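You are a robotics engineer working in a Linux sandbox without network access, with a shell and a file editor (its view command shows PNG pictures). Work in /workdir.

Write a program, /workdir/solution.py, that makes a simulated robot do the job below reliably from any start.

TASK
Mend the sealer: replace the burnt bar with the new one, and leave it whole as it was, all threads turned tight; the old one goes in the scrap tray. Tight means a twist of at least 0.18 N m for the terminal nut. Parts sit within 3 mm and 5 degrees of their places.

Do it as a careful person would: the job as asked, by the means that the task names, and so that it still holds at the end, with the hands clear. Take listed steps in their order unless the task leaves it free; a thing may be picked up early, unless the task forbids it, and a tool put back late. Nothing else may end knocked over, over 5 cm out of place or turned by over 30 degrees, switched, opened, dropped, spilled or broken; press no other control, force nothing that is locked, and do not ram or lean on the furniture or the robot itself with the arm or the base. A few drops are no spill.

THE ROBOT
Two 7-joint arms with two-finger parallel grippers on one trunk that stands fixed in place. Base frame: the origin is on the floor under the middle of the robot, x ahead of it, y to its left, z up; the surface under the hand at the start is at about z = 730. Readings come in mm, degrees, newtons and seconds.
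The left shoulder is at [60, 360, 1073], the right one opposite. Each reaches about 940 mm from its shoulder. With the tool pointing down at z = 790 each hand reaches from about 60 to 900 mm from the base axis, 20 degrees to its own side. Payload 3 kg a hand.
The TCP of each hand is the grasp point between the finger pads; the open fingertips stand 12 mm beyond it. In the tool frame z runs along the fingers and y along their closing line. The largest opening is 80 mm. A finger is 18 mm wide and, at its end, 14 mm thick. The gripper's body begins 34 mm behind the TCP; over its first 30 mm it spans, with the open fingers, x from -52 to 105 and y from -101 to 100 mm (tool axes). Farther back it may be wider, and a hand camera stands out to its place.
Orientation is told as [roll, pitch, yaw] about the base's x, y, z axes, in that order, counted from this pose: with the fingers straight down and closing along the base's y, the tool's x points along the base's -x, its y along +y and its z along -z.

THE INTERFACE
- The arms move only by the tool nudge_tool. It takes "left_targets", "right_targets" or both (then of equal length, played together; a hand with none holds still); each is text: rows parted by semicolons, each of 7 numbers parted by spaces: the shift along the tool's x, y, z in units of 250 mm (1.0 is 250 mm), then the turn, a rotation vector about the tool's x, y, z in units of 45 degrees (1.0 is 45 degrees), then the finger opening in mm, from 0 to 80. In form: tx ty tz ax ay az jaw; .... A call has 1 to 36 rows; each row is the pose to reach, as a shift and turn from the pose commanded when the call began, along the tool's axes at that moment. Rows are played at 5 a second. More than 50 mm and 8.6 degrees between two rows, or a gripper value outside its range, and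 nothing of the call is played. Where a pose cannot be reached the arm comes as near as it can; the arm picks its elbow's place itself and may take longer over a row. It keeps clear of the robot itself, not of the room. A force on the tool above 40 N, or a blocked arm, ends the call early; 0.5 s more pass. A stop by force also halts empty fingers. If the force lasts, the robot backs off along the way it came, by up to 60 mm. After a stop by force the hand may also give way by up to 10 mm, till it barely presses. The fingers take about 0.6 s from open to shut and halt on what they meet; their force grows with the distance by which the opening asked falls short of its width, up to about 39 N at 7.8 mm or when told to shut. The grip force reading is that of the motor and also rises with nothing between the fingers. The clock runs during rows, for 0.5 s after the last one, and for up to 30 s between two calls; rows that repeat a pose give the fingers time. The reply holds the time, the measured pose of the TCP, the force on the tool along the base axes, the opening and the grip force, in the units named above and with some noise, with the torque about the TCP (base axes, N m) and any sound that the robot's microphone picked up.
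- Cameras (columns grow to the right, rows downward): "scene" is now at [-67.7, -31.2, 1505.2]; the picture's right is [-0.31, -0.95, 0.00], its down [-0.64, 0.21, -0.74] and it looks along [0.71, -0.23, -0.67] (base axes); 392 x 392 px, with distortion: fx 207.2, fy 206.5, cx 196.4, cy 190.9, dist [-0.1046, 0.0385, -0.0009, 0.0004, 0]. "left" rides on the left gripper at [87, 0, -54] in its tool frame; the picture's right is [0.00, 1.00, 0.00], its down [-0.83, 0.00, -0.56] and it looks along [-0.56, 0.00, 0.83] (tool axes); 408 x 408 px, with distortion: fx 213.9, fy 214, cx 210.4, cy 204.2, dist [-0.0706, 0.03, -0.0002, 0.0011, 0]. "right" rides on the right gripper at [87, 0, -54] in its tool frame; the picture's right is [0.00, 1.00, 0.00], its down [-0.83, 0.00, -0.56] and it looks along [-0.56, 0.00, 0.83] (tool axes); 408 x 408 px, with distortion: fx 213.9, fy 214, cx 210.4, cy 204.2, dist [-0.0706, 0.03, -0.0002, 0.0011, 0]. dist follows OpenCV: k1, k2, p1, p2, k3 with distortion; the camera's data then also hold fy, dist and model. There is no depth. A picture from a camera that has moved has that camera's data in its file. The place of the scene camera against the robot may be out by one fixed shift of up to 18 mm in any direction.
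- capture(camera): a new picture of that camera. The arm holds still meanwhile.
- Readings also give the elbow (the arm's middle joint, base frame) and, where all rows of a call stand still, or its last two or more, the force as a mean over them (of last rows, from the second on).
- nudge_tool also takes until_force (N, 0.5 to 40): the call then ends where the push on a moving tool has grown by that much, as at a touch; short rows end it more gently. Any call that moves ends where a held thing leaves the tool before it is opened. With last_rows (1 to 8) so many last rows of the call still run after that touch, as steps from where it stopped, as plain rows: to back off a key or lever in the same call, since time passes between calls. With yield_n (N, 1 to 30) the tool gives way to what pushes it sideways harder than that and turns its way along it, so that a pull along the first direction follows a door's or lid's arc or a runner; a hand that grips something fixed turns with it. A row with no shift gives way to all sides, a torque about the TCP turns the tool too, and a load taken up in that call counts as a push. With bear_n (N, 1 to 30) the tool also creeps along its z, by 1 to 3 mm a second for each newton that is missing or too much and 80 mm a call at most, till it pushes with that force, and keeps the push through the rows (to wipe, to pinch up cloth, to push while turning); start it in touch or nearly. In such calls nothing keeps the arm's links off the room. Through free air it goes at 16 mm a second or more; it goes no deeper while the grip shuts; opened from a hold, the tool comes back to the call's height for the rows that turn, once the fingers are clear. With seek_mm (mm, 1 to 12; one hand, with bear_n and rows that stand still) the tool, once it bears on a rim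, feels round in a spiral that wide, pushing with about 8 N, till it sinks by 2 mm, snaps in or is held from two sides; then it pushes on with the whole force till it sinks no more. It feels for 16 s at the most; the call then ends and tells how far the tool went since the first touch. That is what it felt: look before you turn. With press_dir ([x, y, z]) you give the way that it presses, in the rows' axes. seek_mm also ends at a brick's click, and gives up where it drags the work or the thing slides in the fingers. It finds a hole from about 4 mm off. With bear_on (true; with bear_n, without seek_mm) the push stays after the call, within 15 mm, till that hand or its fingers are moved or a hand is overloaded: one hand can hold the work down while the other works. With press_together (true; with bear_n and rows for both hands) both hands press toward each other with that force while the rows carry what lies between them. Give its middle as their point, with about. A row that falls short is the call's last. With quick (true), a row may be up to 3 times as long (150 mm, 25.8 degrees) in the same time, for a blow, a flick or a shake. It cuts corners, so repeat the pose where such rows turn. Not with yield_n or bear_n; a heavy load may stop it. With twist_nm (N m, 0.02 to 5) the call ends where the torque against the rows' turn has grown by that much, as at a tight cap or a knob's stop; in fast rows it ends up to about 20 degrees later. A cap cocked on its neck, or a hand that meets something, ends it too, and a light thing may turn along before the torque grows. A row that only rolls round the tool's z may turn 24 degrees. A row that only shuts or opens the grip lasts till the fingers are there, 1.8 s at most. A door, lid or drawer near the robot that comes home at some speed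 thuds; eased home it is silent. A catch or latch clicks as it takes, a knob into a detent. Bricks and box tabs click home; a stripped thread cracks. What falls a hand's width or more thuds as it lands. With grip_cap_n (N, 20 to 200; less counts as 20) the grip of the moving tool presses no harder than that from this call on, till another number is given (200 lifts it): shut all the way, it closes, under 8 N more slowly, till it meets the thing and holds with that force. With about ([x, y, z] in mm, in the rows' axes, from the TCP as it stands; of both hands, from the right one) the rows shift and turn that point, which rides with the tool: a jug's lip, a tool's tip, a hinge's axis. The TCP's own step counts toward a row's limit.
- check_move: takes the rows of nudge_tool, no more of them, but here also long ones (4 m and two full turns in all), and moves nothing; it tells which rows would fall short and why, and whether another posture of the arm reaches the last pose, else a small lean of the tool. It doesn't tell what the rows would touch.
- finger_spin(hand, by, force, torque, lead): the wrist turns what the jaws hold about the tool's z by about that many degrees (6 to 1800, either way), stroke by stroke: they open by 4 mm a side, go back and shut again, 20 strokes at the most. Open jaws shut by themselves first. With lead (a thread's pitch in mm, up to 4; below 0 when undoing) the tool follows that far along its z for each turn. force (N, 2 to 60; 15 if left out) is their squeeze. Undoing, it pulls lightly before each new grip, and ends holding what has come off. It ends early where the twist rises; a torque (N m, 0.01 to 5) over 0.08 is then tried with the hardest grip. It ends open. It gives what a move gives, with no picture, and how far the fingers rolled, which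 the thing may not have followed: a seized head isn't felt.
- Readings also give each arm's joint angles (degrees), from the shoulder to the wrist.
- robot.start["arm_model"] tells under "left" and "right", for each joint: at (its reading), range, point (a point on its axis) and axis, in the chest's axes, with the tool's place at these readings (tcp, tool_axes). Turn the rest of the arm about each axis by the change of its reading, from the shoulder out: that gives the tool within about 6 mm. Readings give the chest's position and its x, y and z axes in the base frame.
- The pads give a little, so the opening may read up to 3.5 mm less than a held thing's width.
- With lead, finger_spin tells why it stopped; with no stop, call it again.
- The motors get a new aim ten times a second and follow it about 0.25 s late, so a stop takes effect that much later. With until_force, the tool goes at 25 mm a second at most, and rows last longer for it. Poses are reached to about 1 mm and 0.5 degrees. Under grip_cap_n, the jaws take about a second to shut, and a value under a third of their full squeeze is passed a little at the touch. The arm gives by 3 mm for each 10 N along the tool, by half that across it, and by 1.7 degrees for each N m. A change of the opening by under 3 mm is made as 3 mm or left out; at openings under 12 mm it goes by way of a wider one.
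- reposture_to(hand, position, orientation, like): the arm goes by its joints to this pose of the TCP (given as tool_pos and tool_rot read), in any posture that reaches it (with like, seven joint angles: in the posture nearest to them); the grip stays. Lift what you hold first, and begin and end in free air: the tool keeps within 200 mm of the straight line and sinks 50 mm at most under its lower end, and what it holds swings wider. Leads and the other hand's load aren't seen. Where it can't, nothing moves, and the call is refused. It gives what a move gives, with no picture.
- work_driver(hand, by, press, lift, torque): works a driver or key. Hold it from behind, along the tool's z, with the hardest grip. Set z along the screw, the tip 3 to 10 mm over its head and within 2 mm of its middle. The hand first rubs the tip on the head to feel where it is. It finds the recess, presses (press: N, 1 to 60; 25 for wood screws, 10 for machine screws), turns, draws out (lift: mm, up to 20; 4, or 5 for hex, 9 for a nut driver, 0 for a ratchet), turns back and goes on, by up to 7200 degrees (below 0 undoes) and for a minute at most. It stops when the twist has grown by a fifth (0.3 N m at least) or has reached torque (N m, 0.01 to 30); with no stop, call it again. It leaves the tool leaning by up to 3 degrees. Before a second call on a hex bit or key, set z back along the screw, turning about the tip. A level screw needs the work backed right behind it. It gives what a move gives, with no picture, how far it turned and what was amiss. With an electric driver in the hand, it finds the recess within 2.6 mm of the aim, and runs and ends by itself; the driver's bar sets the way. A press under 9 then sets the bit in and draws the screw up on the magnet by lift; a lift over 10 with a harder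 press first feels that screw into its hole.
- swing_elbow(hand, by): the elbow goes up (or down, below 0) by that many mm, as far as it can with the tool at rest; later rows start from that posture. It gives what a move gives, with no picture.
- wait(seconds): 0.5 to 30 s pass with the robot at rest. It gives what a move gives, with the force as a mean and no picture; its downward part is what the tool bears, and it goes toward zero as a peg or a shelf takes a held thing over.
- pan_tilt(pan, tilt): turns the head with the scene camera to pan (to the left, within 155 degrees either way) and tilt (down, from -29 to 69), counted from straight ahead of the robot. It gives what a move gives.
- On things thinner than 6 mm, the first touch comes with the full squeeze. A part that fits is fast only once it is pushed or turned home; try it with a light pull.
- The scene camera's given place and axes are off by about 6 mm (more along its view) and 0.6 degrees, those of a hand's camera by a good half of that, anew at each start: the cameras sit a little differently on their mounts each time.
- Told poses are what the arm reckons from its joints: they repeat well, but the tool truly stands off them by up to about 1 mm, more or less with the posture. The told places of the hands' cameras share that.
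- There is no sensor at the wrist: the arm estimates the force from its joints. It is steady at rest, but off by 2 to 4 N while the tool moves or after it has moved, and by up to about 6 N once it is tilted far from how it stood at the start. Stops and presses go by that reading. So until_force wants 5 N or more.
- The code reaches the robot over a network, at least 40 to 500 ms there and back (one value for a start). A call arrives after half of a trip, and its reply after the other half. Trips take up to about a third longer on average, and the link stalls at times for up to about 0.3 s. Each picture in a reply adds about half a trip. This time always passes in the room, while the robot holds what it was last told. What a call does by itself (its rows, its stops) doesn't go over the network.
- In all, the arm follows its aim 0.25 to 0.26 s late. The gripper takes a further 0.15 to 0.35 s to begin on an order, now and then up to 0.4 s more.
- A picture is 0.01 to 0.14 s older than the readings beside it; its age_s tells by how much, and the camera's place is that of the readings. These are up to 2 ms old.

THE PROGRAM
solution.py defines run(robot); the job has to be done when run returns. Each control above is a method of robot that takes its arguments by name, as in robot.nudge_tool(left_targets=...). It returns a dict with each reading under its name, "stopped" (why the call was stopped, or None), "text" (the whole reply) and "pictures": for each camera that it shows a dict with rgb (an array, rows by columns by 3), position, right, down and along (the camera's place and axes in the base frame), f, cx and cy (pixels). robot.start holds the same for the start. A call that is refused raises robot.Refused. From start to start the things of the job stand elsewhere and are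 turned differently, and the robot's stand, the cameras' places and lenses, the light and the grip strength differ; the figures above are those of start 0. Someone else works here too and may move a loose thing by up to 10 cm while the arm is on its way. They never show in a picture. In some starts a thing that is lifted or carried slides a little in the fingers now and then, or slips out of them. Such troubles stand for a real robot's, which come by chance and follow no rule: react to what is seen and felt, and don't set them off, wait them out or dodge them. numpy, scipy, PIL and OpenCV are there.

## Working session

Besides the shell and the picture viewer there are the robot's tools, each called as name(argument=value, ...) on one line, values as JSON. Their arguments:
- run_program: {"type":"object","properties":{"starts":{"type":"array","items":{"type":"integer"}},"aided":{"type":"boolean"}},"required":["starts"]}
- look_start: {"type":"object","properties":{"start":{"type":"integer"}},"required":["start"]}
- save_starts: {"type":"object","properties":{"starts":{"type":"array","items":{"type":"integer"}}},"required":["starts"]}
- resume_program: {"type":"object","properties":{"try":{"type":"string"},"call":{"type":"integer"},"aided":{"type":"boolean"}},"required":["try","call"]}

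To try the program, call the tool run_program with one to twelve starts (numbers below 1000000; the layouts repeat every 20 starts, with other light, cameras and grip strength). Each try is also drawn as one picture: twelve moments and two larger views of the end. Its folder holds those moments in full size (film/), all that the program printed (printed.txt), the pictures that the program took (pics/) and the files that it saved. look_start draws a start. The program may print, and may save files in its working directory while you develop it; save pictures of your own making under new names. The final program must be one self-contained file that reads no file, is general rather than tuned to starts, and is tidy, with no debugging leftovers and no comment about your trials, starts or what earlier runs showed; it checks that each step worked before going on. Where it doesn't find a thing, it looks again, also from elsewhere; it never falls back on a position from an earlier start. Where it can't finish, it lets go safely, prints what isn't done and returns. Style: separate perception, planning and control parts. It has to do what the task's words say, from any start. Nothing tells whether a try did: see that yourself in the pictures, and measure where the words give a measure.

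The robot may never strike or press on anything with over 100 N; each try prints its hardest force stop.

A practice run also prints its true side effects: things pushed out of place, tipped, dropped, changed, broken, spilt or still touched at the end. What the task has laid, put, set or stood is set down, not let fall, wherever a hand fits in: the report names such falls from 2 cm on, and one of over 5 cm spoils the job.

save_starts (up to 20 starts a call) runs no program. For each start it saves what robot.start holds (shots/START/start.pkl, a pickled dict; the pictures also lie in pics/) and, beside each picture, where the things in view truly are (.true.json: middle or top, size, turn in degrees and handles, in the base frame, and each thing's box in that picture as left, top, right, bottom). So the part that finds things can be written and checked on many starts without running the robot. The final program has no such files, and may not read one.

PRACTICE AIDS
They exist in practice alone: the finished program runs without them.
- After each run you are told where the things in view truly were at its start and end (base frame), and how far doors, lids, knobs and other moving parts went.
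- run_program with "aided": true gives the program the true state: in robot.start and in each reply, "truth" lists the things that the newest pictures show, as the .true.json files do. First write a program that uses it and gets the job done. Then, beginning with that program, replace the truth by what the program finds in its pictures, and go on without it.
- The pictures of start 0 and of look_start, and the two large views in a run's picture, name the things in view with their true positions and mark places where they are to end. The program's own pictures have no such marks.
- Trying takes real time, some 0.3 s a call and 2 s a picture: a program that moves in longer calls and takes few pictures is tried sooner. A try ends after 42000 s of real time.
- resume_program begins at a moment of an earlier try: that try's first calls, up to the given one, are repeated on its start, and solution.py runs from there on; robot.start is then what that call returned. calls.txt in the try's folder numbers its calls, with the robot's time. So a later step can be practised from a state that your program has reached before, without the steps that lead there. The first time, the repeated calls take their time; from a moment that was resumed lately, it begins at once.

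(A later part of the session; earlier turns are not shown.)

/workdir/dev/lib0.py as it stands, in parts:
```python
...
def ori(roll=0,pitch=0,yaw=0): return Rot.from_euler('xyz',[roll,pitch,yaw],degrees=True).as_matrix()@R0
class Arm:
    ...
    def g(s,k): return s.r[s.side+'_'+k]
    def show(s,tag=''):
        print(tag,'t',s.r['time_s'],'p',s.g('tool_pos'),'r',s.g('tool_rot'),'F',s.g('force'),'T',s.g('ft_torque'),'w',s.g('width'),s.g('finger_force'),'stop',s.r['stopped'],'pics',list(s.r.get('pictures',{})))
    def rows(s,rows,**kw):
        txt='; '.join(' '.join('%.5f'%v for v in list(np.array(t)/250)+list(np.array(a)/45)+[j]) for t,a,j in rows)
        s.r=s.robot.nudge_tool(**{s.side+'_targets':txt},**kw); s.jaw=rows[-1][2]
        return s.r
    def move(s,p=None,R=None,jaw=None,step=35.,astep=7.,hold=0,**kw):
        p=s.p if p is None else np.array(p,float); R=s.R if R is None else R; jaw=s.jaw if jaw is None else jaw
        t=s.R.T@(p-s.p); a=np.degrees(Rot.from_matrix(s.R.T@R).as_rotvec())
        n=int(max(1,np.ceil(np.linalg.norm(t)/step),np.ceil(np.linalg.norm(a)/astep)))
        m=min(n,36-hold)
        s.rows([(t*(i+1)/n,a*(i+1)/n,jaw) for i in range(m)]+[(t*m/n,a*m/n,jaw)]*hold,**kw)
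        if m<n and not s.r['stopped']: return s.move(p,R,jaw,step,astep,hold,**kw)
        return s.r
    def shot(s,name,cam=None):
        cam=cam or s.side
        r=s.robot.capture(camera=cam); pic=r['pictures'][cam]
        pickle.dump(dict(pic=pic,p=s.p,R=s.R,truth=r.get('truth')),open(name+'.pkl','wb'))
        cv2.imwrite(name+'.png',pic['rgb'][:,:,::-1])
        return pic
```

run_program(starts=[0], aided=true)

```text
start 0: the program ran to its end; ended at 25 s after 21 calls; force stops 0; side effects: none; picture: runs/002_start0/film.png
truly, at the start (base frame, mm): new bar middle [533.0, -28.0, 747.0], turned -91.0 degrees; terminal nut middle [688.0, -45.0, 811.0], turned -90.0 degrees; terminal nut middle [688.0, -245.0, 811.0], turned -90.0 degrees; burnt bar middle [688.0, -145.0, 799.0], turned -90.0 degrees; sealer scrap top [542.0, -356.0, 734.0], turned -76.0 degrees; sealer press arm middle [688.0, -348.0, 987.0], turned to 100.0 degrees (shut 0.0, open 100.0); bar rest middle [533.0, -28.0, 736.0], turned -91.0 degrees; scrap tray middle [542.0, -356.0, 741.0], turned -76.0 degrees; thumb nut middle [568.0, 220.0, 737.0], turned -90.0 degrees; filling funnel middle [708.0, 190.0, 782.0], turned -90.0 degrees; bag sealer middle [685.0, -181.0, 788.0], turned -90.0 degrees; funnel rest middle [708.0, 190.0, 745.0], turned -90.0 degrees; ring arm middle [553.0, 348.0, 738.0], turned 0.0 degrees
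truly, at the end (base frame, mm): new bar middle [533.0, -28.0, 747.0], turned -91.0 degrees; terminal nut middle [688.0, -45.0, 811.0], turned -90.0 degrees; terminal nut middle [688.0, -245.0, 811.0], turned -90.0 degrees; burnt bar middle [688.0, -145.0, 799.0], turned -90.0 degrees; bag sealer middle [685.0, -181.0, 788.0], turned -90.0 degrees; scrap tray middle [542.0, -356.0, 741.0], turned -76.0 degrees; sealer press arm middle [688.0, -348.0, 987.0], turned to 100.0 degrees (shut 0.0, open 100.0); bar rest middle [533.0, -28.0, 736.0], turned -91.0 degrees; sealer leaflet middle [869.0, -147.0, 863.0], turned -87.0 degrees; ring arm middle [553.0, 348.0, 738.0], turned 0.0 degrees; thumb nut middle [568.0, 220.0, 737.0], turned -90.0 degrees; spacer sleeve middle [633.0, 475.0, 797.0], turned -90.0 degrees; filling funnel middle [708.0, 190.0, 782.0], turned -90.0 degrees; bag spout middle [578.0, 545.0, 763.0], turned -90.0 degrees; filling stand base middle [688.0, 350.0, 819.0], turned -90.0 degrees; funnel rest middle [708.0, 190.0, 745.0], turned -90.0 degrees
truly, parts that move: sealer press arm turns from 0 (shut) to 100 (open) degrees: 100 at the start, 100 to 100 on the way, 100 at the end
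2, 0.1, 0.02]
right_width: 79.9
right_finger_force: 0.1
right_joint angles: [0.6, -11.5, -0.5, 138.5, -0.1, 53.1, 0.1]
right_elbow: [77.9, -360.8, 1399.0]
left joints allow a turn about the tool's z of: [270.0, -160.0]
chest position: [0.1, -0.2, 1072.9]
chest axes: [[1.0, 0.0001, -0.0002], [-0.0001, 1.0, 0.0002], [0.0002, -0.0002, 1.0]]
head pan, tilt: [-18.0, 42.1]
 t 4.1 p [519.4, -144.4, 999.2] r [-0.2, 0.0, 0.0] F [-1.5, -0.8, 1.7] T [0.09, -0.12, 0.37] w 79.9 0.0 stop None pics []
 t 5.8 p [640.2, -145.0, 960.3] r [0.5, -40.3, -0.3] F [0.1, -0.8, 0.9] T [-0.05, 0.27, 0.08] w 79.9 0.0 stop None pics []
 t 6.9 p [699.9, -145.3, 930.0] r [-0.3, -39.6, 0.2] F [0.3, -0.5, 0.4] T [0.19, 0.37, -0.08] w 79.9 0.1 stop None pics []
 t 8.7 p [600.1, -145.1, 960.2] r [0.2, 0.0, -0.2] F [1.3, 0.1, -0.7] T [0.01, 0.18, 0.07] w 79.9 0.1 stop None pics []
 t 10.1 p [688.1, -144.6, 899.7] r [-0.1, -0.1, 0.2] F [-0.1, -0.1, 0.4] T [-0.01, -0.05, 0.04] w 79.9 0.1 stop None pics []
 t 11.6 p [688.5, -46.1, 860.0] r [-0.3, -0.1, 0.0] F [-0.2, -1.2, 0.4] T [0.07, 0.05, 0.04] w 79.9 0.0 stop None pics []
 t 14.8 p [687.9, -144.7, 900.1] r [-0.1, 0.3, -90.2] F [0.0, 0.7, 0.8] T [-0.18, 0.26, -0.12] w 79.9 0.1 stop None pics []
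 t 16.3 p [687.7, -245.3, 859.4] r [0.1, -0.1, -89.9] F [0.4, -0.1, 1.1] T [-0.1, 0.18, 0.09] w 79.9 0.1 stop None pics []
time_s: 16.3
left_tool_pos: [450.4, 299.9, 1049.9]
left_tool_rot: [0.0, 0.0, 0.1]
left_force: [0.4, -0.1, 0.2]
left_ft_torque: [0.18, 0.26, 0.26]
left_width: 79.9
left_finger_force: 0.2
left_joint angles: [17.3, -25.7, -8.2, 147.9, -4.2, 57.6, 12.3]
left_elbow: [3.2, 390.0, 1393.0]
right_tool_pos: [687.7, -245.3, 859.4]
right_tool_rot: [0.1, -0.1, -89.9]
right_force: [0.4, -0.1, 1.1]
right_ft_torque: [-0.1, 0.18, 0.09]
right_width: 79.9
right_finger_force: 0.1
right_joint angles: [6.8, 31.3, 3.8, 107.5, -3.1, 41.2, 102.3]
right_elbow: [292.0, -327.0, 1300.0]
right joints allow a turn about the tool's z of: [50.0, -340.0]
chest position: [-0.1, -0.1, 1072.9]
chest axes: [[1.0, -0.0001, -0.0001], [0.0001, 1.0, 0.0001], [0.0001, -0.0001, 1.0]]
head pan, tilt: [-18.0, 42.1]
 t 17.8 p [688.7, -144.2, 900.4] r [-0.3, -0.2, -90.0] F [-0.7, -0.7, 0.5] T [0.12, 0.02, 0.1] w 79.9 0.2 stop None pics []
 t 21.0 p [559.3, -200.4, 899.4] r [0.2, -0.4, 0.2] F [1.3, 0.0, 1.1] T [0.05, 0.39, 0.14] w 79.9 0.0 stop None pics []
 t 25.4 p [589.8, -250.2, 819.6] r [0.0, -45.2, 0.0] F [-0.2, 2.0, 0.9] T [-0.15, 0.28, -0.3] w 79.9 0.1 stop None pics []
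```

```bash
cd /workdir; ls runs/002_start0 runs/002_start0/*/ | head -70; cat > dev/mont.py <<'EOF'
import sys,cv2,numpy as np
# mont.py out scale cols files...
out,sc,cols=sys.argv[1],float(sys.argv[2]),int(sys.argv[3])
ims=[]
for f in sys.argv[4:]:
    rot=f.endswith('@'); f=f.rstrip('@')
    im=cv2.imread(f)
    if rot: im=im[::-1,::-1]
    if ims: sz=(ims[0].shape[1],ims[0].shape[0])
    else: sz=(int(im.shape[1]*sc),int(im.shape[0]*sc))
    ims.append(cv2.resize(im,sz,interpolation=cv2.INTER_CUBIC))
while len(ims)%cols: ims.append(ims[0]*0)
cv2.imwrite(out,np.vstack([np.hstack(ims[i:i+cols]) for i in range(0,len(ims),cols)]))
EOF
D=$(dirname $(find runs/002_start0 -name leaf1.png)); python3 dev/mont.py v/a.png 2 2 $D/leaf1.png@ $D/leaf2.png@; python3 dev/mont.py v/b.png 1.7 2 $D/top1.png@ $D/top2.png@ $D/side2.png@ $D/front.png@
```

```text
runs/002_start0:
calls.txt
film
film.png
front.pkl
front.png
leaf1.pkl
leaf1.png
leaf2.pkl
leaf2.png
pics
printed.txt
scene2.pkl
scene2.png
side1.pkl
side1.png
side2.pkl
side2.png
solution.py
top0.pkl
top0.png
top1.pkl
top1.png
top2.pkl
top2.png

runs/002_start0/film/:
00_0s.png
01_0s.png
02_6s.png
03_6s.png
04_12s.png
05_12s.png
06_16s.png
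07_16s.png
08_25s.png
09_25s.png
10_25s.png
11_25s.png

runs/002_start0/pics/:
000_left.json
000_left.png
000_right.json
000_right.png
000_scene.json
000_scene.png
005_right.json
005_right.png
007_right.json
007_right.png
009_right.json
009_right.png
011_right.json
011_right.png
014_right.json
014_right.png
016_right.json
016_right.png
018_right.json
018_right.png
019_scene.json
019_scene.png
024_right.json
024_right.png
```

View /workdir/v/a.png

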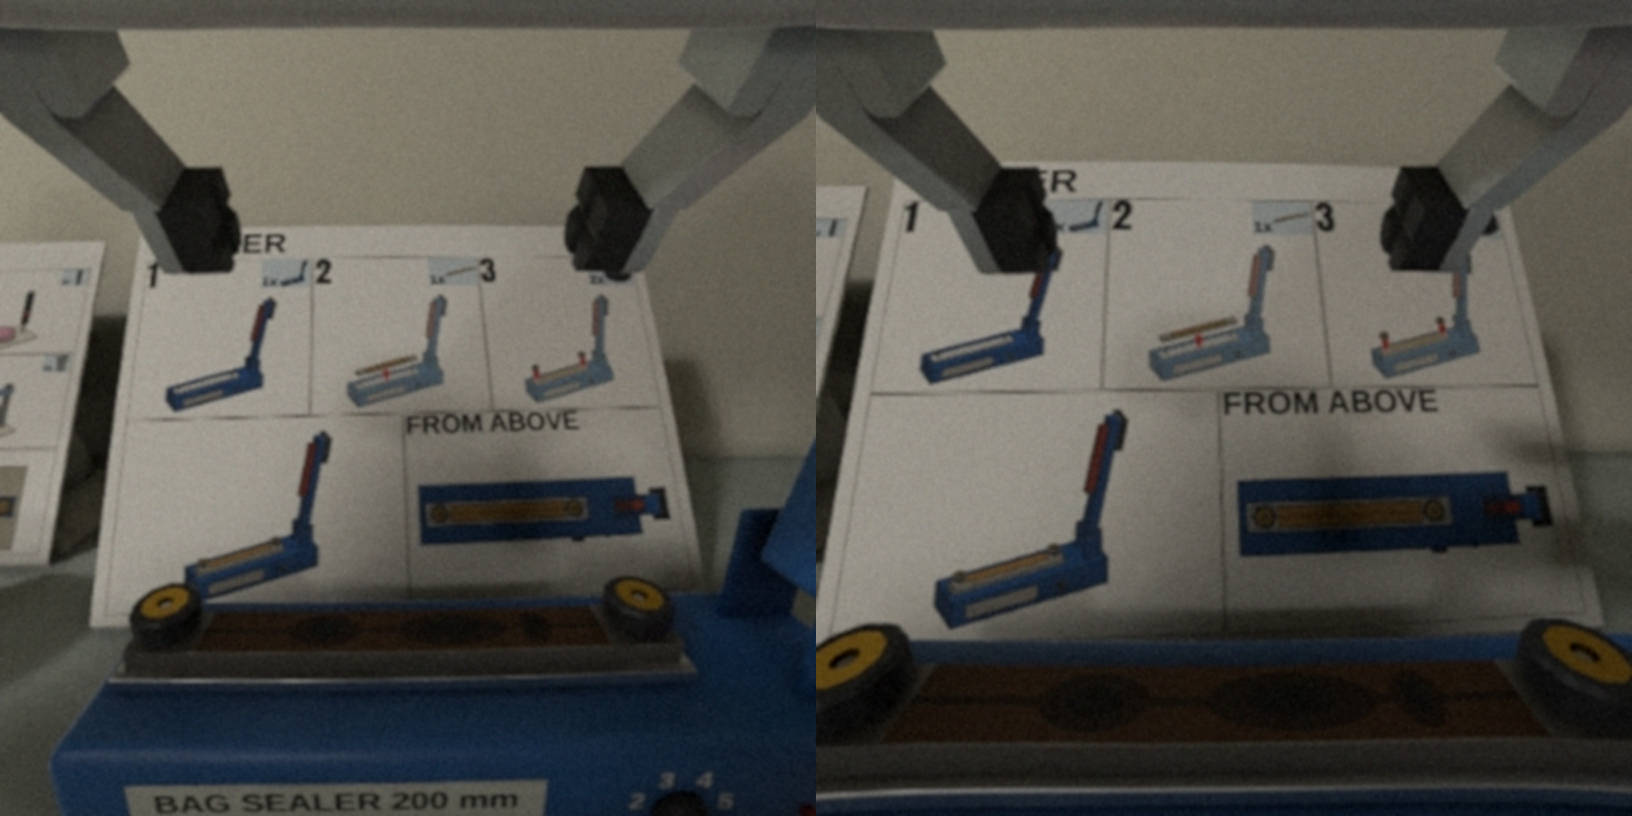

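View /workdir/v/b.png

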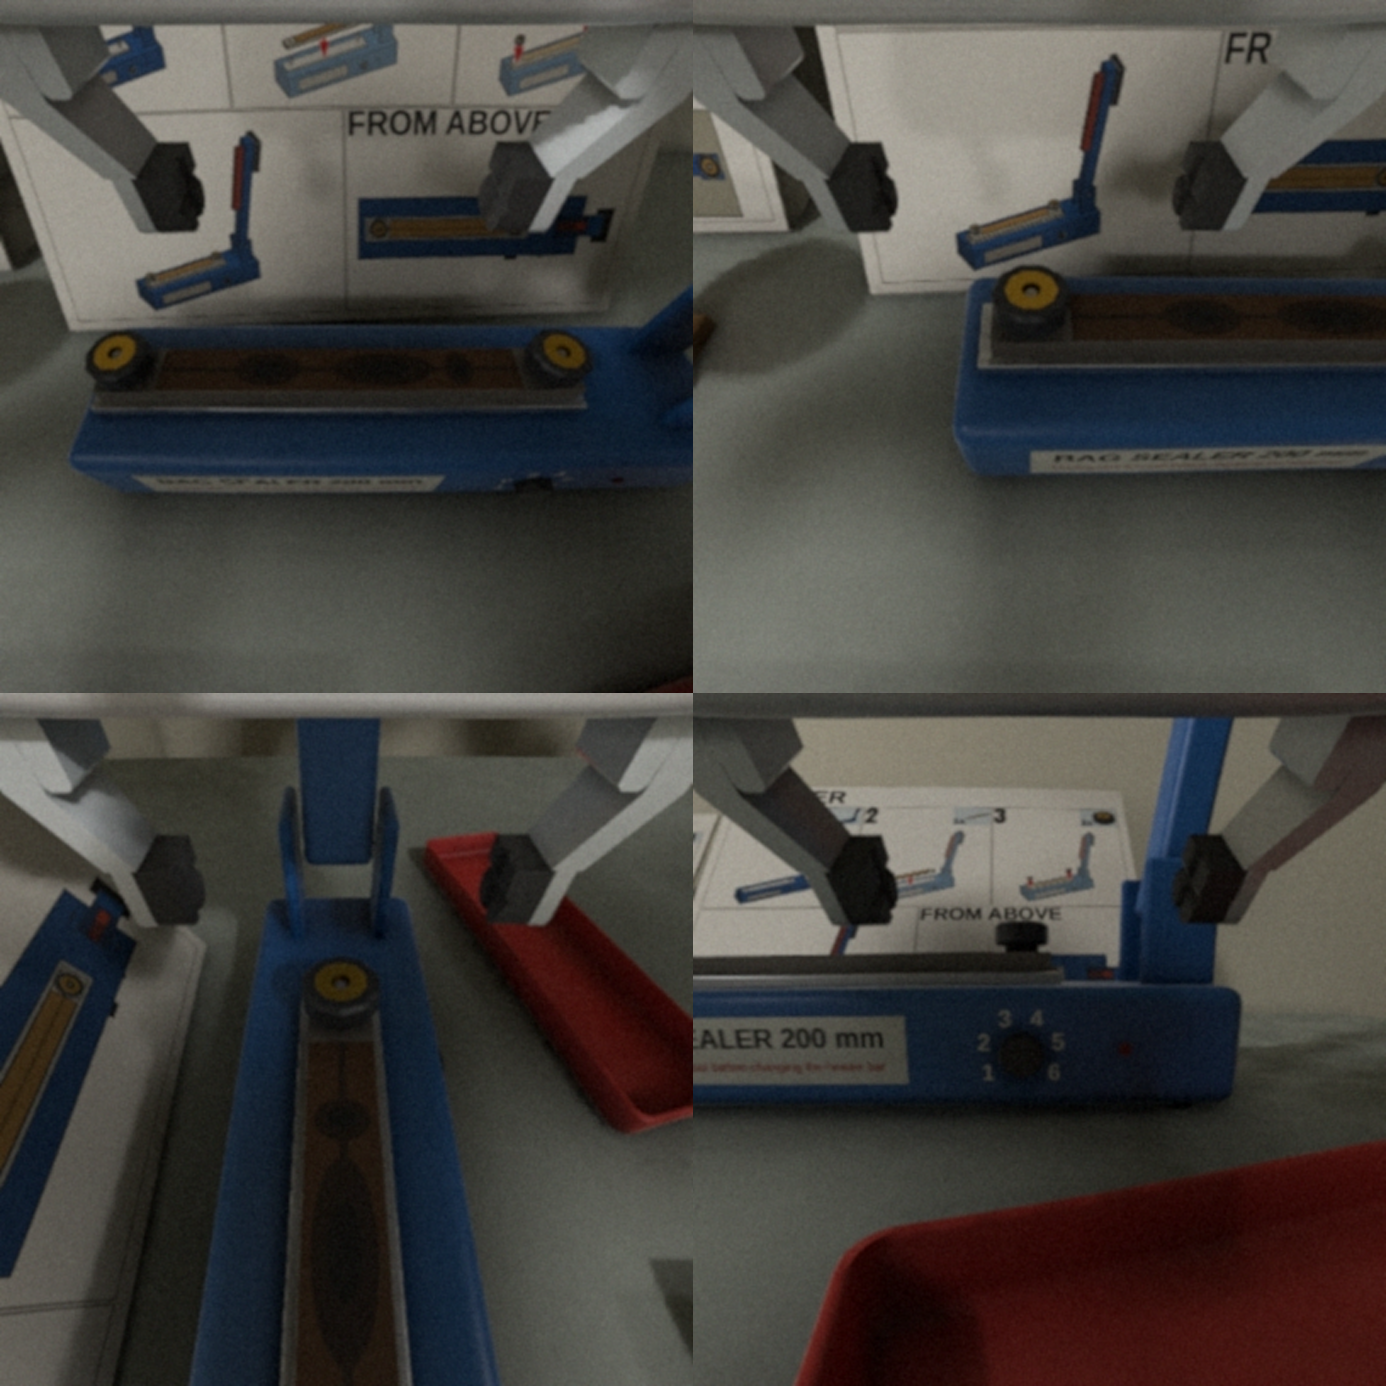

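View /workdir/runs/002_start0/film.png

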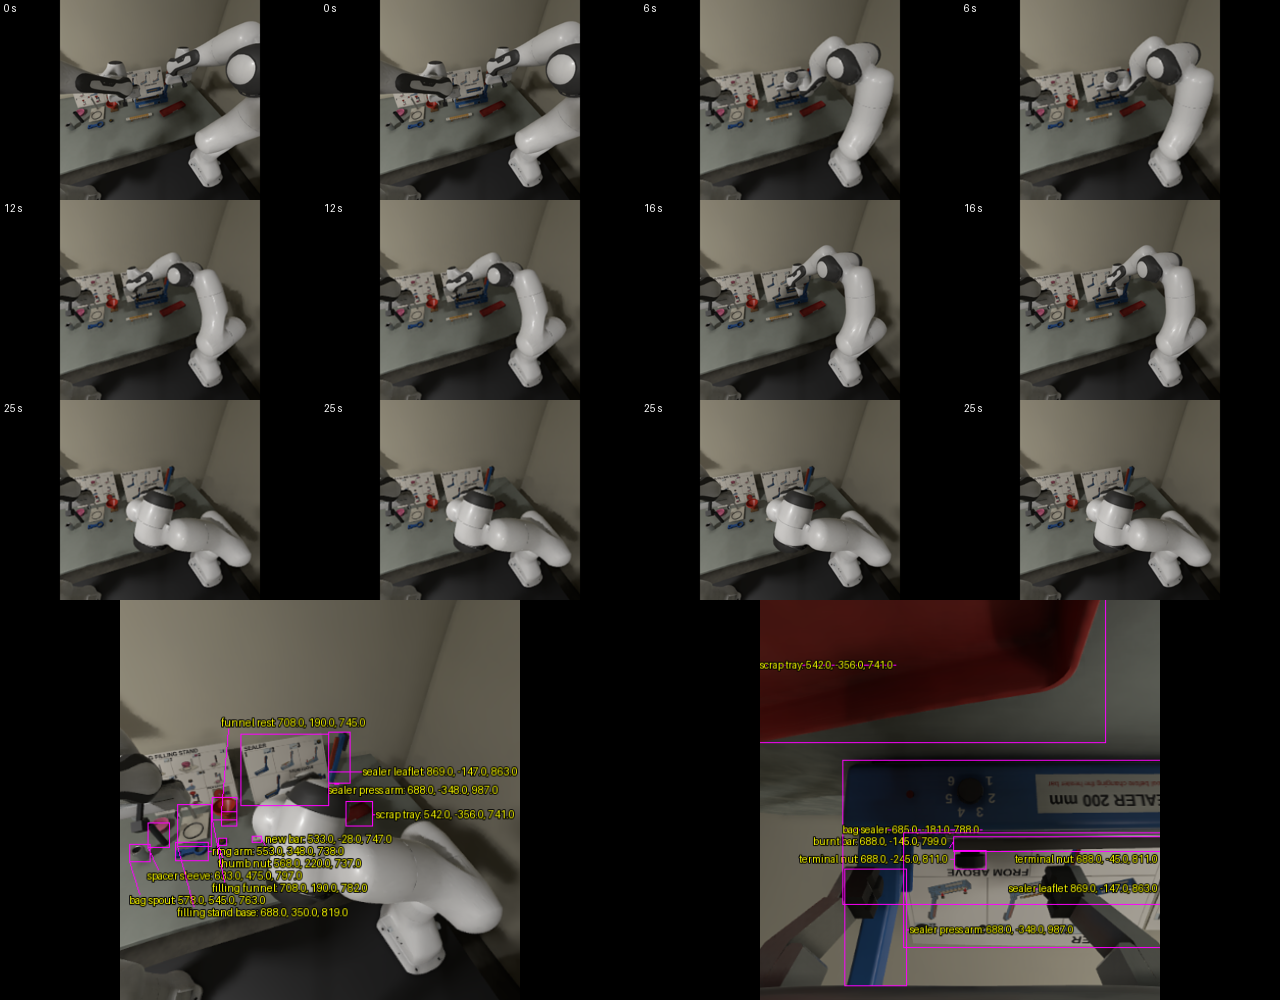

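```bash
cd /workdir; cat runs/002_start0/calls.txt | cut -c1-200 | head -8; python3 -c "
import cv2
print(cv2.imread('runs/002_start0/film/06_16s.png').shape)
im=cv2.imread('runs/002_start0/front.png')[::-1,::-1]
cv2.imwrite('v/a.png',cv2.resize((im[120:260,0:340].astype(float)*2).clip(0,255).astype('uint8'),None,fx=4,fy=4,interpolation=cv2.INTER_CUBIC))
"
```

```text
1 2.1 s nudge_tool
2 4.1 s nudge_tool
3 5.8 s nudge_tool
4 5.9 s capture
5 6.9 s nudge_tool
6 6.9 s capture
7 8.7 s nudge_tool
8 8.8 s capture
(400, 640, 3)
```

View /workdir/v/a.png

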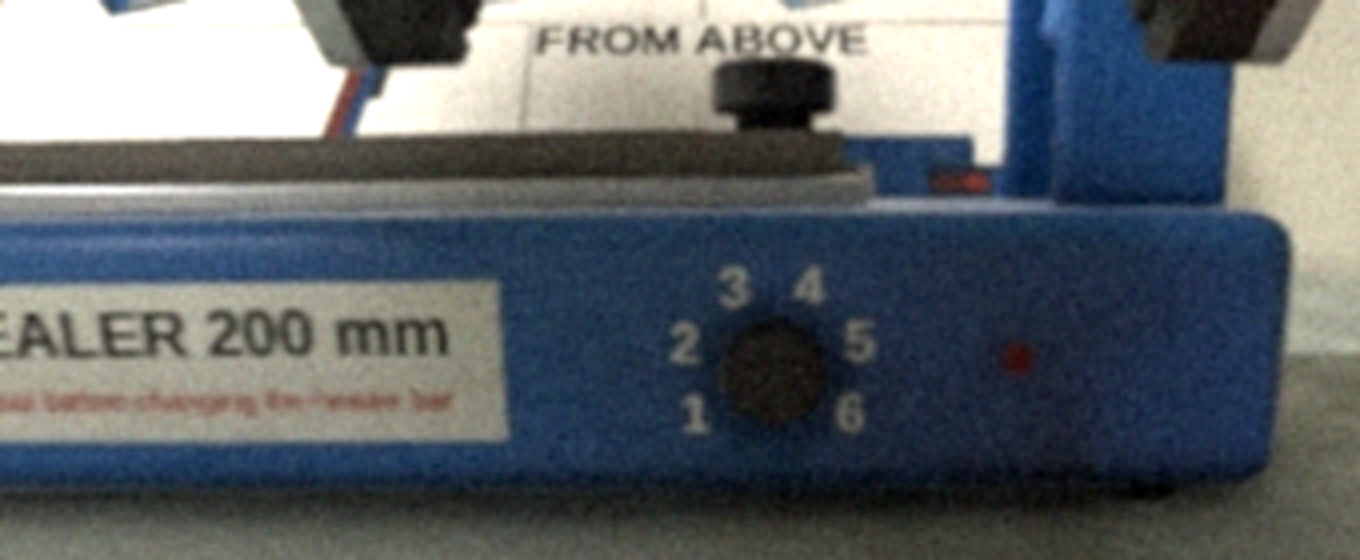

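```bash
cd /workdir; cat >> dev/lib0.py <<'EOF'
def tr(r,*names):
    for t in r.get('truth',[]) or []:
        if any(n in t['name'] for n in names): print('    T',t['name'],t.get('centre'),t.get('yaw'),t.get('tilt'),t.get('foot_top_z'),t.get('now',''))
def extra(r):
    known=('time_s','left_','right_','chest','head pan')
    print('    X',[l for l in r['text'].split('\n') if not l.startswith(known)])
EOF
cat dev/lib0.py > solution.py; cat >> solution.py <<'EOF'
def run(robot):
    A=Arm(robot,'right'); L=Arm(robot,'left')
    L.move([450,300,1050])
    A.move([520,-145,1000])
    A.move([688,-45,880],ori(0,0,-90),jaw=45); A.move([688,-45,830],ori(0,0,-90)); A.show()
    A.move([688,-45,818.5],ori(0,0,-90),until_force=8); A.show()
    A.move([688,-45,818.5],ori(0,0,-90)); A.show()
    A.shot('a0')
    A.move(jaw=0,hold=3); A.show(); extra(A.r); A.shot('a1')
    print(A.r.keys())
    for i in range(6):
        A.r=robot.finger_spin(hand='right',by=-360,force=30,lead=-1.0); A.show('spin'); extra(A.r)
        r=robot.capture(camera='right'); tr(r,'terminal')
        A.shot('b%d'%i)
EOF
```

```text
(no output)
```

run_program(starts=[0], aided=true)

```text
start 0: the program ran to its end; ended at 230 s after 27 calls; force stops 0; side effects: sealer nut0 is still touched; picture: runs/003_start0/film.png
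truly, at the start (base frame, mm): new bar middle [533.0, -28.0, 747.0], turned -91.0 degrees; terminal nut middle [688.0, -45.0, 811.0], turned -90.0 degrees; terminal nut middle [688.0, -245.0, 811.0], turned -90.0 degrees; burnt bar middle [688.0, -145.0, 799.0], turned -90.0 degrees; sealer scrap top [542.0, -356.0, 734.0], turned -76.0 degrees; sealer press arm middle [688.0, -348.0, 987.0], turned to 100.0 degrees (shut 0.0, open 100.0); bar rest middle [533.0, -28.0, 736.0], turned -91.0 degrees; scrap tray middle [542.0, -356.0, 741.0], turned -76.0 degrees; thumb nut middle [568.0, 220.0, 737.0], turned -90.0 degrees; filling funnel middle [708.0, 190.0, 782.0], turned -90.0 degrees; bag sealer middle [685.0, -181.0, 788.0], turned -90.0 degrees; funnel rest middle [708.0, 190.0, 745.0], turned -90.0 degrees; ring arm middle [553.0, 348.0, 738.0], turned 0.0 degrees
truly, at the end (base frame, mm): new bar middle [533.0, -28.0, 747.0], turned -91.0 degrees; terminal nut middle [687.0, -45.0, 823.0], turned -88.0 degrees; terminal nut middle [688.0, -245.0, 811.0], turned -90.0 degrees; burnt bar middle [687.0, -145.0, 799.0], turned -90.0 degrees; sealer scrap top [542.0, -356.0, 734.0], turned -76.0 degrees; bag sealer middle [685.0, -181.0, 788.0], turned -90.0 degrees; bar rest middle [533.0, -28.0, 736.0], turned -91.0 degrees; sealer leaflet middle [869.0, -147.0, 863.0], turned -87.0 degrees; filling funnel middle [708.0, 190.0, 782.0], turned -90.0 degrees; funnel rest middle [708.0, 190.0, 745.0], turned -90.0 degrees; thumb nut middle [568.0, 220.0, 737.0], turned -90.0 degrees; ring arm middle [553.0, 348.0, 738.0], turned 0.0 degrees; sealer press arm middle [688.0, -348.0, 987.0], turned to 100.0 degrees (shut 0.0, open 100.0); scrap tray middle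 [542.0, -356.0, 741.0], turned -76.0 degrees; spacer sleeve middle [633.0, 475.0, 797.0], turned -90.0 degrees; bag spout middle [578.0, 545.0, 763.0], turned -90.0 degrees
truly, parts that move: sealer press arm turns from 0 (shut) to 100 (open) degrees: 100 at the start, 100 to 100 on the way, 100 at the end
.7 stop None pics []
    X ["right joints allow a turn about the tool's z of: [20.0, -350.0]"]
dict_keys(['stopped', 'text', 'time_s', 'left_tool_pos', 'left_tool_rot', 'left_force', 'left_mean force', 'left_ft_torque', 'left_width', 'left_finger_force', 'left_joint angles', 'left_elbow', 'right_tool_pos', 'right_tool_rot', 'right_force', 'right_mean force', 'right_ft_torque', 'right_width', 'right_finger_force', 'right_joint angles', 'right_elbow', "right joints allow a turn about the tool's z of", 'chest position', 'chest axes', 'head pan, tilt', 'truth', 'pictures'])
spin t 45.6 p [687.7, -45.0, 820.7] r [0.0, 0.5, 89.2] F [-0.2, -0.5, 0.3] T [0.04, -0.05, -0.02] w 41.1 0.0 stop None pics []
    X ['fingers rolled: -360.0', 'strokes: 4']
    T terminal nut [688.0, -45.0, 812.0] -91.0 0 [805.0, 820.0] 
    T terminal nut [688.0, -245.0, 811.0] -90.0 0 [804.0, 819.0] 
spin t 83.3 p [687.8, -45.4, 821.7] r [0.0, 0.6, 89.8] F [0.7, -0.3, 0.8] T [0.01, 0.31, -0.06] w 41.1 0.1 stop None pics []
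    X ['fingers rolled: -360.0', 'strokes: 4']
    T terminal nut [688.0, -45.0, 813.0] -90.0 0 [806.0, 821.0] 
    T terminal nut [688.0, -245.0, 811.0] -90.0 0 [804.0, 819.0] 
spin t 120.5 p [687.7, -44.6, 822.7] r [0.1, 1.0, 90.4] F [-0.7, -1.4, 0.4] T [0.2, -0.02, 0.13] w 41.1 0.0 stop None pics []
    X ['fingers rolled: -360.0', 'strokes: 4']
    T terminal nut [687.0, -45.0, 814.0] -89.0 0 [807.0, 822.0] 
    T terminal nut [688.0, -245.0, 811.0] -90.0 0 [804.0, 819.0] 
spin t 157.7 p [687.6, -45.0, 823.1] r [0.3, 1.3, 90.6] F [0.1, 0.4, 0.2] T [-0.18, 0.17, 0.05] w 41.1 0.1 stop None pics []
    X ['fingers rolled: -360.0', 'strokes: 4']
    T terminal nut [687.0, -45.0, 815.0] -89.0 0 [808.0, 823.0] 
    T terminal nut [688.0, -245.0, 811.0] -90.0 0 [804.0, 819.0] 
spin t 194.3 p [687.5, -44.4, 824.9] r [0.8, 1.3, 91.0] F [1.8, -0.3, -0.1] T [-0.09, 0.4, 0.02] w 41.1 0.0 stop None pics []
    X ['fingers rolled: -360.0', 'strokes: 4']
    T terminal nut [687.0, -45.0, 816.0] -89.0 0 [809.0, 824.0] 
    T terminal nut [688.0, -245.0, 811.0] -90.0 0 [804.0, 819.0] 
spin t 230.2 p [687.3, -45.2, 831.6] r [0.7, 1.5, 91.3] F [-0.2, 0.8, -1.4] T [-0.07, 0.16, -0.05] w 26.2 26.5 stop it has come off its thread and is still held pics []
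    X ['fingers rolled: -360.0', 'strokes: 4', 'stopped: it has come off its thread and is still held']
    T terminal nut [687.0, -45.0, 823.0] -88.0 1 [815.0, 830.0] 
    T terminal nut [688.0, -245.0, 811.0] -90.0 0 [804.0, 819.0]
```

```bash
cd /workdir; head -8 runs/003_start0/printed.txt | cut -c1-250; D=runs/003_start0; python3 dev/mont.py v/a.png 1.3 3 $D/a0.png@ $D/a1.png@ $D/b5.png@; tail -22 $D/calls.txt | tr '\n' ';'
```

```text
 t 8.5 p [687.8, -45.2, 831.0] r [0.1, 0.2, -90.3] F [0.8, 1.5, -0.2] T [-0.16, 0.19, 0.13] w 44.9 0.1 stop None pics []
 t 9.6 p [687.8, -44.5, 817.8] r [0.0, 0.1, -89.7] F [-0.7, 0.4, 2.3] T [-0.11, -0.05, 0.16] w 44.9 0.1 stop None pics []
 t 10.3 p [688.7, -44.9, 819.1] r [0.0, 0.1, -90.3] F [-0.6, 0.3, 0.6] T [-0.13, -0.01, 0.1] w 44.9 0.1 stop None pics []
 t 12.1 p [688.2, -44.8, 818.8] r [-0.1, 0.1, -90.3] F [-1.3, 0.1, 1.0] T [0.01, -0.19, 0.02] w 26.2 38.7 stop None pics []
    X ["right joints allow a turn about the tool's z of: [20.0, -350.0]"]
dict_keys(['stopped', 'text', 'time_s', 'left_tool_pos', 'left_tool_rot', 'left_force', 'left_mean force', 'left_ft_torque', 'left_width', 'left_finger_force', 'left_joint angles', 'left_elbow', 'right_tool_pos', 'right_tool_rot', 'right_force', 'rig
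spin t 45.6 p [687.7, -45.0, 820.7] r [0.0, 0.5, 89.2] F [-0.2, -0.5, 0.3] T [0.04, -0.05, -0.02] w 41.1 0.0 stop None pics []
    X ['fingers rolled: -360.0', 'strokes: 4']
6 10.3 s nudge_tool;7 10.3 s capture;8 12.1 s nudge_tool;9 12.2 s capture;10 45.6 s finger_spin;11 45.6 s capture;12 45.7 s capture;13 83.3 s finger_spin;14 83.3 s capture;15 83.4 s capture;16 120.5 s finger_spin;17 120.5 s capture;18 120.6 s capture;19 157.7 s finger_spin;20 157.8 s capture;21 157.8 s capture;22 194.3 s finger_spin;23 194.4 s capture;24 194.4 s capture;25 230.2 s finger_spin;26 230.2 s capture;27 230.3 s capture;
```

View /workdir/v/a.png

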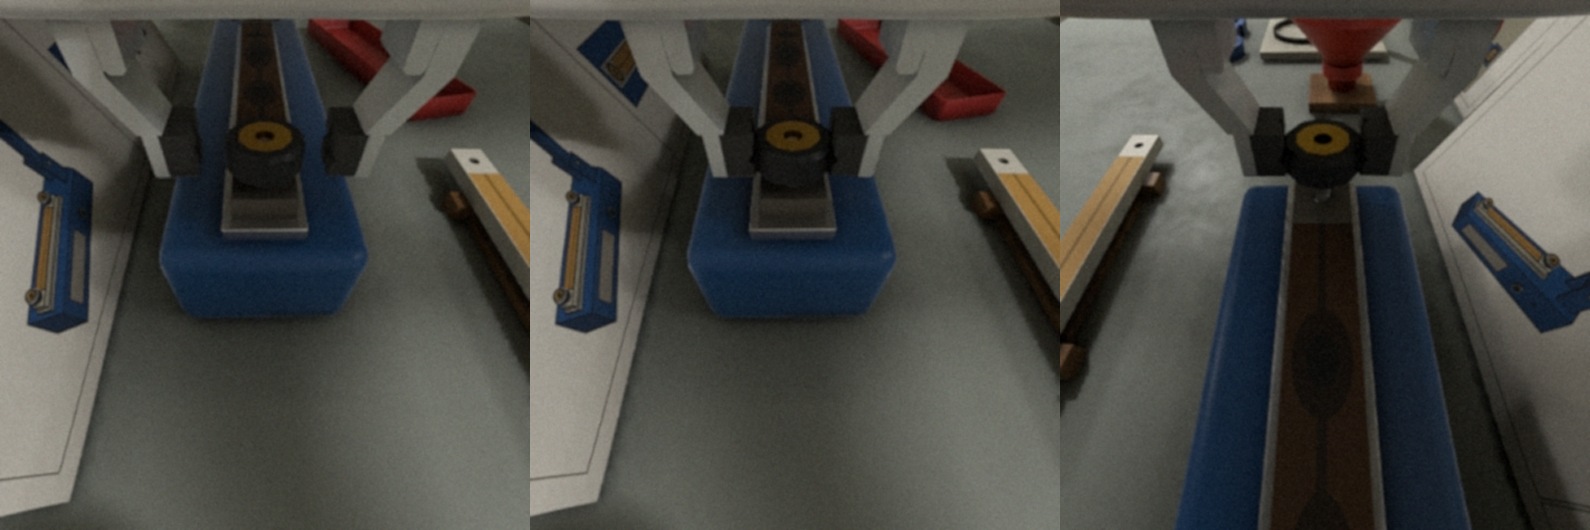

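```bash
cd /workdir; cat dev/lib0.py > solution.py; cat >> solution.py <<'EOF'
def run(robot):
    A=Arm(robot,'right'); L=Arm(robot,'left'); A.jaw=0
    A.move(A.p+[0,0,60]); A.move([688,-45,890],ori(0,0,0)); A.move([688,-45,890],ori(0,0,-90));
    A.shot('c0')
    A.move([688,-45,845],ori(0,0,-90)); A.shot('c1')
    for i in range(3):
        A.rows([([0,0,0],[0,0,0],0)]*3); A.show('still')
    for d in [0.3]*5+[-0.3]*5:
        A.rows([([d,0,0],[0,0,0],0)]); print(d,A.g('tool_pos'),A.g('tool_rot'),A.g('force'),A.g('ft_torque'))
    for d in [0.3]*4+[-0.3]*4:
        A.rows([([0,d,0],[0,0,0],0)]); print(d,A.g('tool_pos'),A.g('tool_rot'),A.g('force'),A.g('ft_torque'))
    A.move([688,-145,880],ori(0,0,-90))
    L.move([600,120,900],ori(0,-45,-90)); L.show(); L.shot('l0')
    L.move([640,0,850],ori(0,-35,-60)); L.show(); L.shot('l1')
    L.move([500,100,950],ori(0,-45,-45)); 
    A.move([688,-245,860],ori(0,0,-90))
    L.move([450,-150,930],ori(0,-50,-10)); L.show(); L.shot('l2')
EOF
```

```text
(no output)
```

resume_program(try="003_start0", call=27, aided=true)

```text
start 0: the program ran to its end; ended at 272 s after 36 calls; force stops 0; side effects: sealer nut0 is still touched; picture: runs/004_start0/film.png
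truly, at the start (base frame, mm): new bar middle [533.0, -28.0, 747.0], turned -91.0 degrees; terminal nut middle [688.0, -45.0, 811.0], turned -90.0 degrees; terminal nut middle [688.0, -245.0, 811.0], turned -90.0 degrees; burnt bar middle [688.0, -145.0, 799.0], turned -90.0 degrees; sealer scrap top [542.0, -356.0, 734.0], turned -76.0 degrees; sealer press arm middle [688.0, -348.0, 987.0], turned to 100.0 degrees (shut 0.0, open 100.0); bar rest middle [533.0, -28.0, 736.0], turned -91.0 degrees; scrap tray middle [542.0, -356.0, 741.0], turned -76.0 degrees; thumb nut middle [568.0, 220.0, 737.0], turned -90.0 degrees; filling funnel middle [708.0, 190.0, 782.0], turned -90.0 degrees; bag sealer middle [685.0, -181.0, 788.0], turned -90.0 degrees; funnel rest middle [708.0, 190.0, 745.0], turned -90.0 degrees; ring arm middle [553.0, 348.0, 738.0], turned 0.0 degrees
truly, at the end (base frame, mm): new bar middle [533.0, -28.0, 747.0], turned -91.0 degrees; terminal nut middle [688.0, -245.0, 851.0], turned 91.0 degrees; terminal nut middle [688.0, -245.0, 811.0], turned -90.0 degrees; burnt bar middle [687.0, -145.0, 799.0], turned -90.0 degrees; sealer scrap top [542.0, -356.0, 734.0], turned -76.0 degrees; bag sealer middle [685.0, -181.0, 788.0], turned -90.0 degrees; sealer press arm middle [688.0, -348.0, 987.0], turned to 100.0 degrees (shut 0.0, open 100.0); sealer leaflet middle [869.0, -147.0, 863.0], turned -87.0 degrees; scrap tray middle [542.0, -356.0, 741.0], turned -76.0 degrees; bar rest middle [533.0, -28.0, 736.0], turned -91.0 degrees; filling funnel middle [708.0, 190.0, 782.0], turned -90.0 degrees
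truly, parts that move: sealer press arm turns from 0 (shut) to 100 (open) degrees: 100 at the start, 100 to 100 on the way, 100 at the end
still t 240.2 p [688.1, -45.6, 845.6] r [0.0, -0.2, -90.2] F [-0.9, 0.6, 1.3] T [-0.2, -0.08, 0.13] w 25.8 38.4 stop None pics []
still t 241.3 p [688.0, -45.6, 845.5] r [0.0, -0.2, -90.2] F [-0.8, 0.5, 1.3] T [-0.2, -0.05, 0.13] w 25.8 38.1 stop None pics []
still t 242.5 p [688.0, -45.6, 845.5] r [0.0, -0.2, -90.2] F [-0.9, 0.5, 1.3] T [-0.22, -0.08, 0.14] w 25.8 37.7 stop None pics []
0.3 [688.0, -45.6, 845.5] [0.0, -0.2, -90.2] [-0.9, 0.6, 1.4] [-0.21, -0.07, 0.12]
0.3 [688.4, -44.6, 845.2] [0.0, -0.2, -90.2] [-1.7, 0.1, 0.7] [-0.22, -0.22, 0.16]
0.3 [688.4, -44.7, 845.2] [0.0, -0.2, -90.2] [-1.9, 0.1, 0.8] [-0.21, -0.24, 0.16]
0.3 [688.4, -44.7, 845.2] [0.0, -0.2, -90.2] [-1.8, 0.1, 0.8] [-0.21, -0.23, 0.16]
0.3 [688.8, -43.7, 845.3] [0.0, -0.2, -90.2] [-1.3, -0.6, 1.5] [-0.17, -0.21, 0.16]
-0.3 [688.7, -43.8, 845.3] [0.0, -0.2, -90.2] [-1.3, -0.6, 1.5] [-0.19, -0.21, 0.13]
-0.3 [688.3, -44.8, 845.5] [0.0, -0.2, -90.2] [-0.1, 0.2, 1.3] [-0.23, -0.01, 0.18]
-0.3 [688.4, -44.7, 845.5] [0.0, -0.2, -90.2] [-0.1, 0.3, 1.0] [-0.24, 0.0, 0.17]
-0.3 [688.3, -44.7, 845.4] [0.0, -0.2, -90.2] [-0.2, 0.3, 1.1] [-0.22, -0.03, 0.18]
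-0.3 [688.0, -45.6, 845.1] [0.0, -0.2, -90.2] [0.1, 0.5, 1.0] [-0.28, 0.05, 0.15]
0.3 [688.1, -45.6, 845.2] [0.0, -0.2, -90.2] [-0.1, 0.5, 0.9] [-0.27, 0.04, 0.13]
0.3 [689.1, -45.9, 845.3] [0.0, -0.2, -90.2] [-0.2, 0.3, 0.9] [-0.27, 0.04, 0.1]
0.3 [689.0, -45.8, 845.4] [0.0, -0.2, -90.2] [-0.2, 0.5, 1.0] [-0.3, 0.03, 0.11]
0.3 [689.3, -45.1, 845.2] [0.0, -0.2, -90.2] [-1.4, -1.0, 0.5] [-0.12, -0.2, 0.07]
-0.3 [689.3, -45.2, 845.2] [0.0, -0.2, -90.2] [-1.3, -0.8, 0.5] [-0.11, -0.17, 0.07]
-0.3 [689.3, -45.2, 845.2] [0.0, -0.2, -90.2] [-1.3, -0.7, 0.8] [-0.14, -0.17, 0.05]
-0.3 [689.3, -45.2, 845.2] [0.0, -0.2, -90.2] [-1.3, -0.7, 0.7] [-0.18, -0.16, 0.06]
-0.3 [688.2, -45.3, 845.0] [0.0, -0.2, -90.2] [-0.5, -0.6, 0.0] [-0.12, 0.01, -0.04]
 t 260.8 p [599.8, 119.4, 900.4] r [-0.1, -44.9, -90.2] F [-2.1, 1.3, 2.9] T [0.16, -0.1, 0.38] w 79.9 0.0 stop None pics []
 t 264.4 p [640.9, 1.9, 849.6] r [0.1, -35.0, -59.8] F [-0.4, 0.2, 0.9] T [0.18, 0.0, 0.16] w 79.9 0.1 stop None pics []
 t 271.5 p [449.3, -151.5, 931.0] r [0.2, -50.2, -10.1] F [-1.3, 0.9, 1.1] T [0.21, 0.12, 0.11] w 79.9 0.1 stop None pics []
```

```bash
cd /workdir; D=runs/004_start0; python3 dev/mont.py v/a.png 1.7 2 $D/c1.png@ $D/l0.png@ $D/l1.png@ $D/l2.png@
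```

```text
(no output)
```

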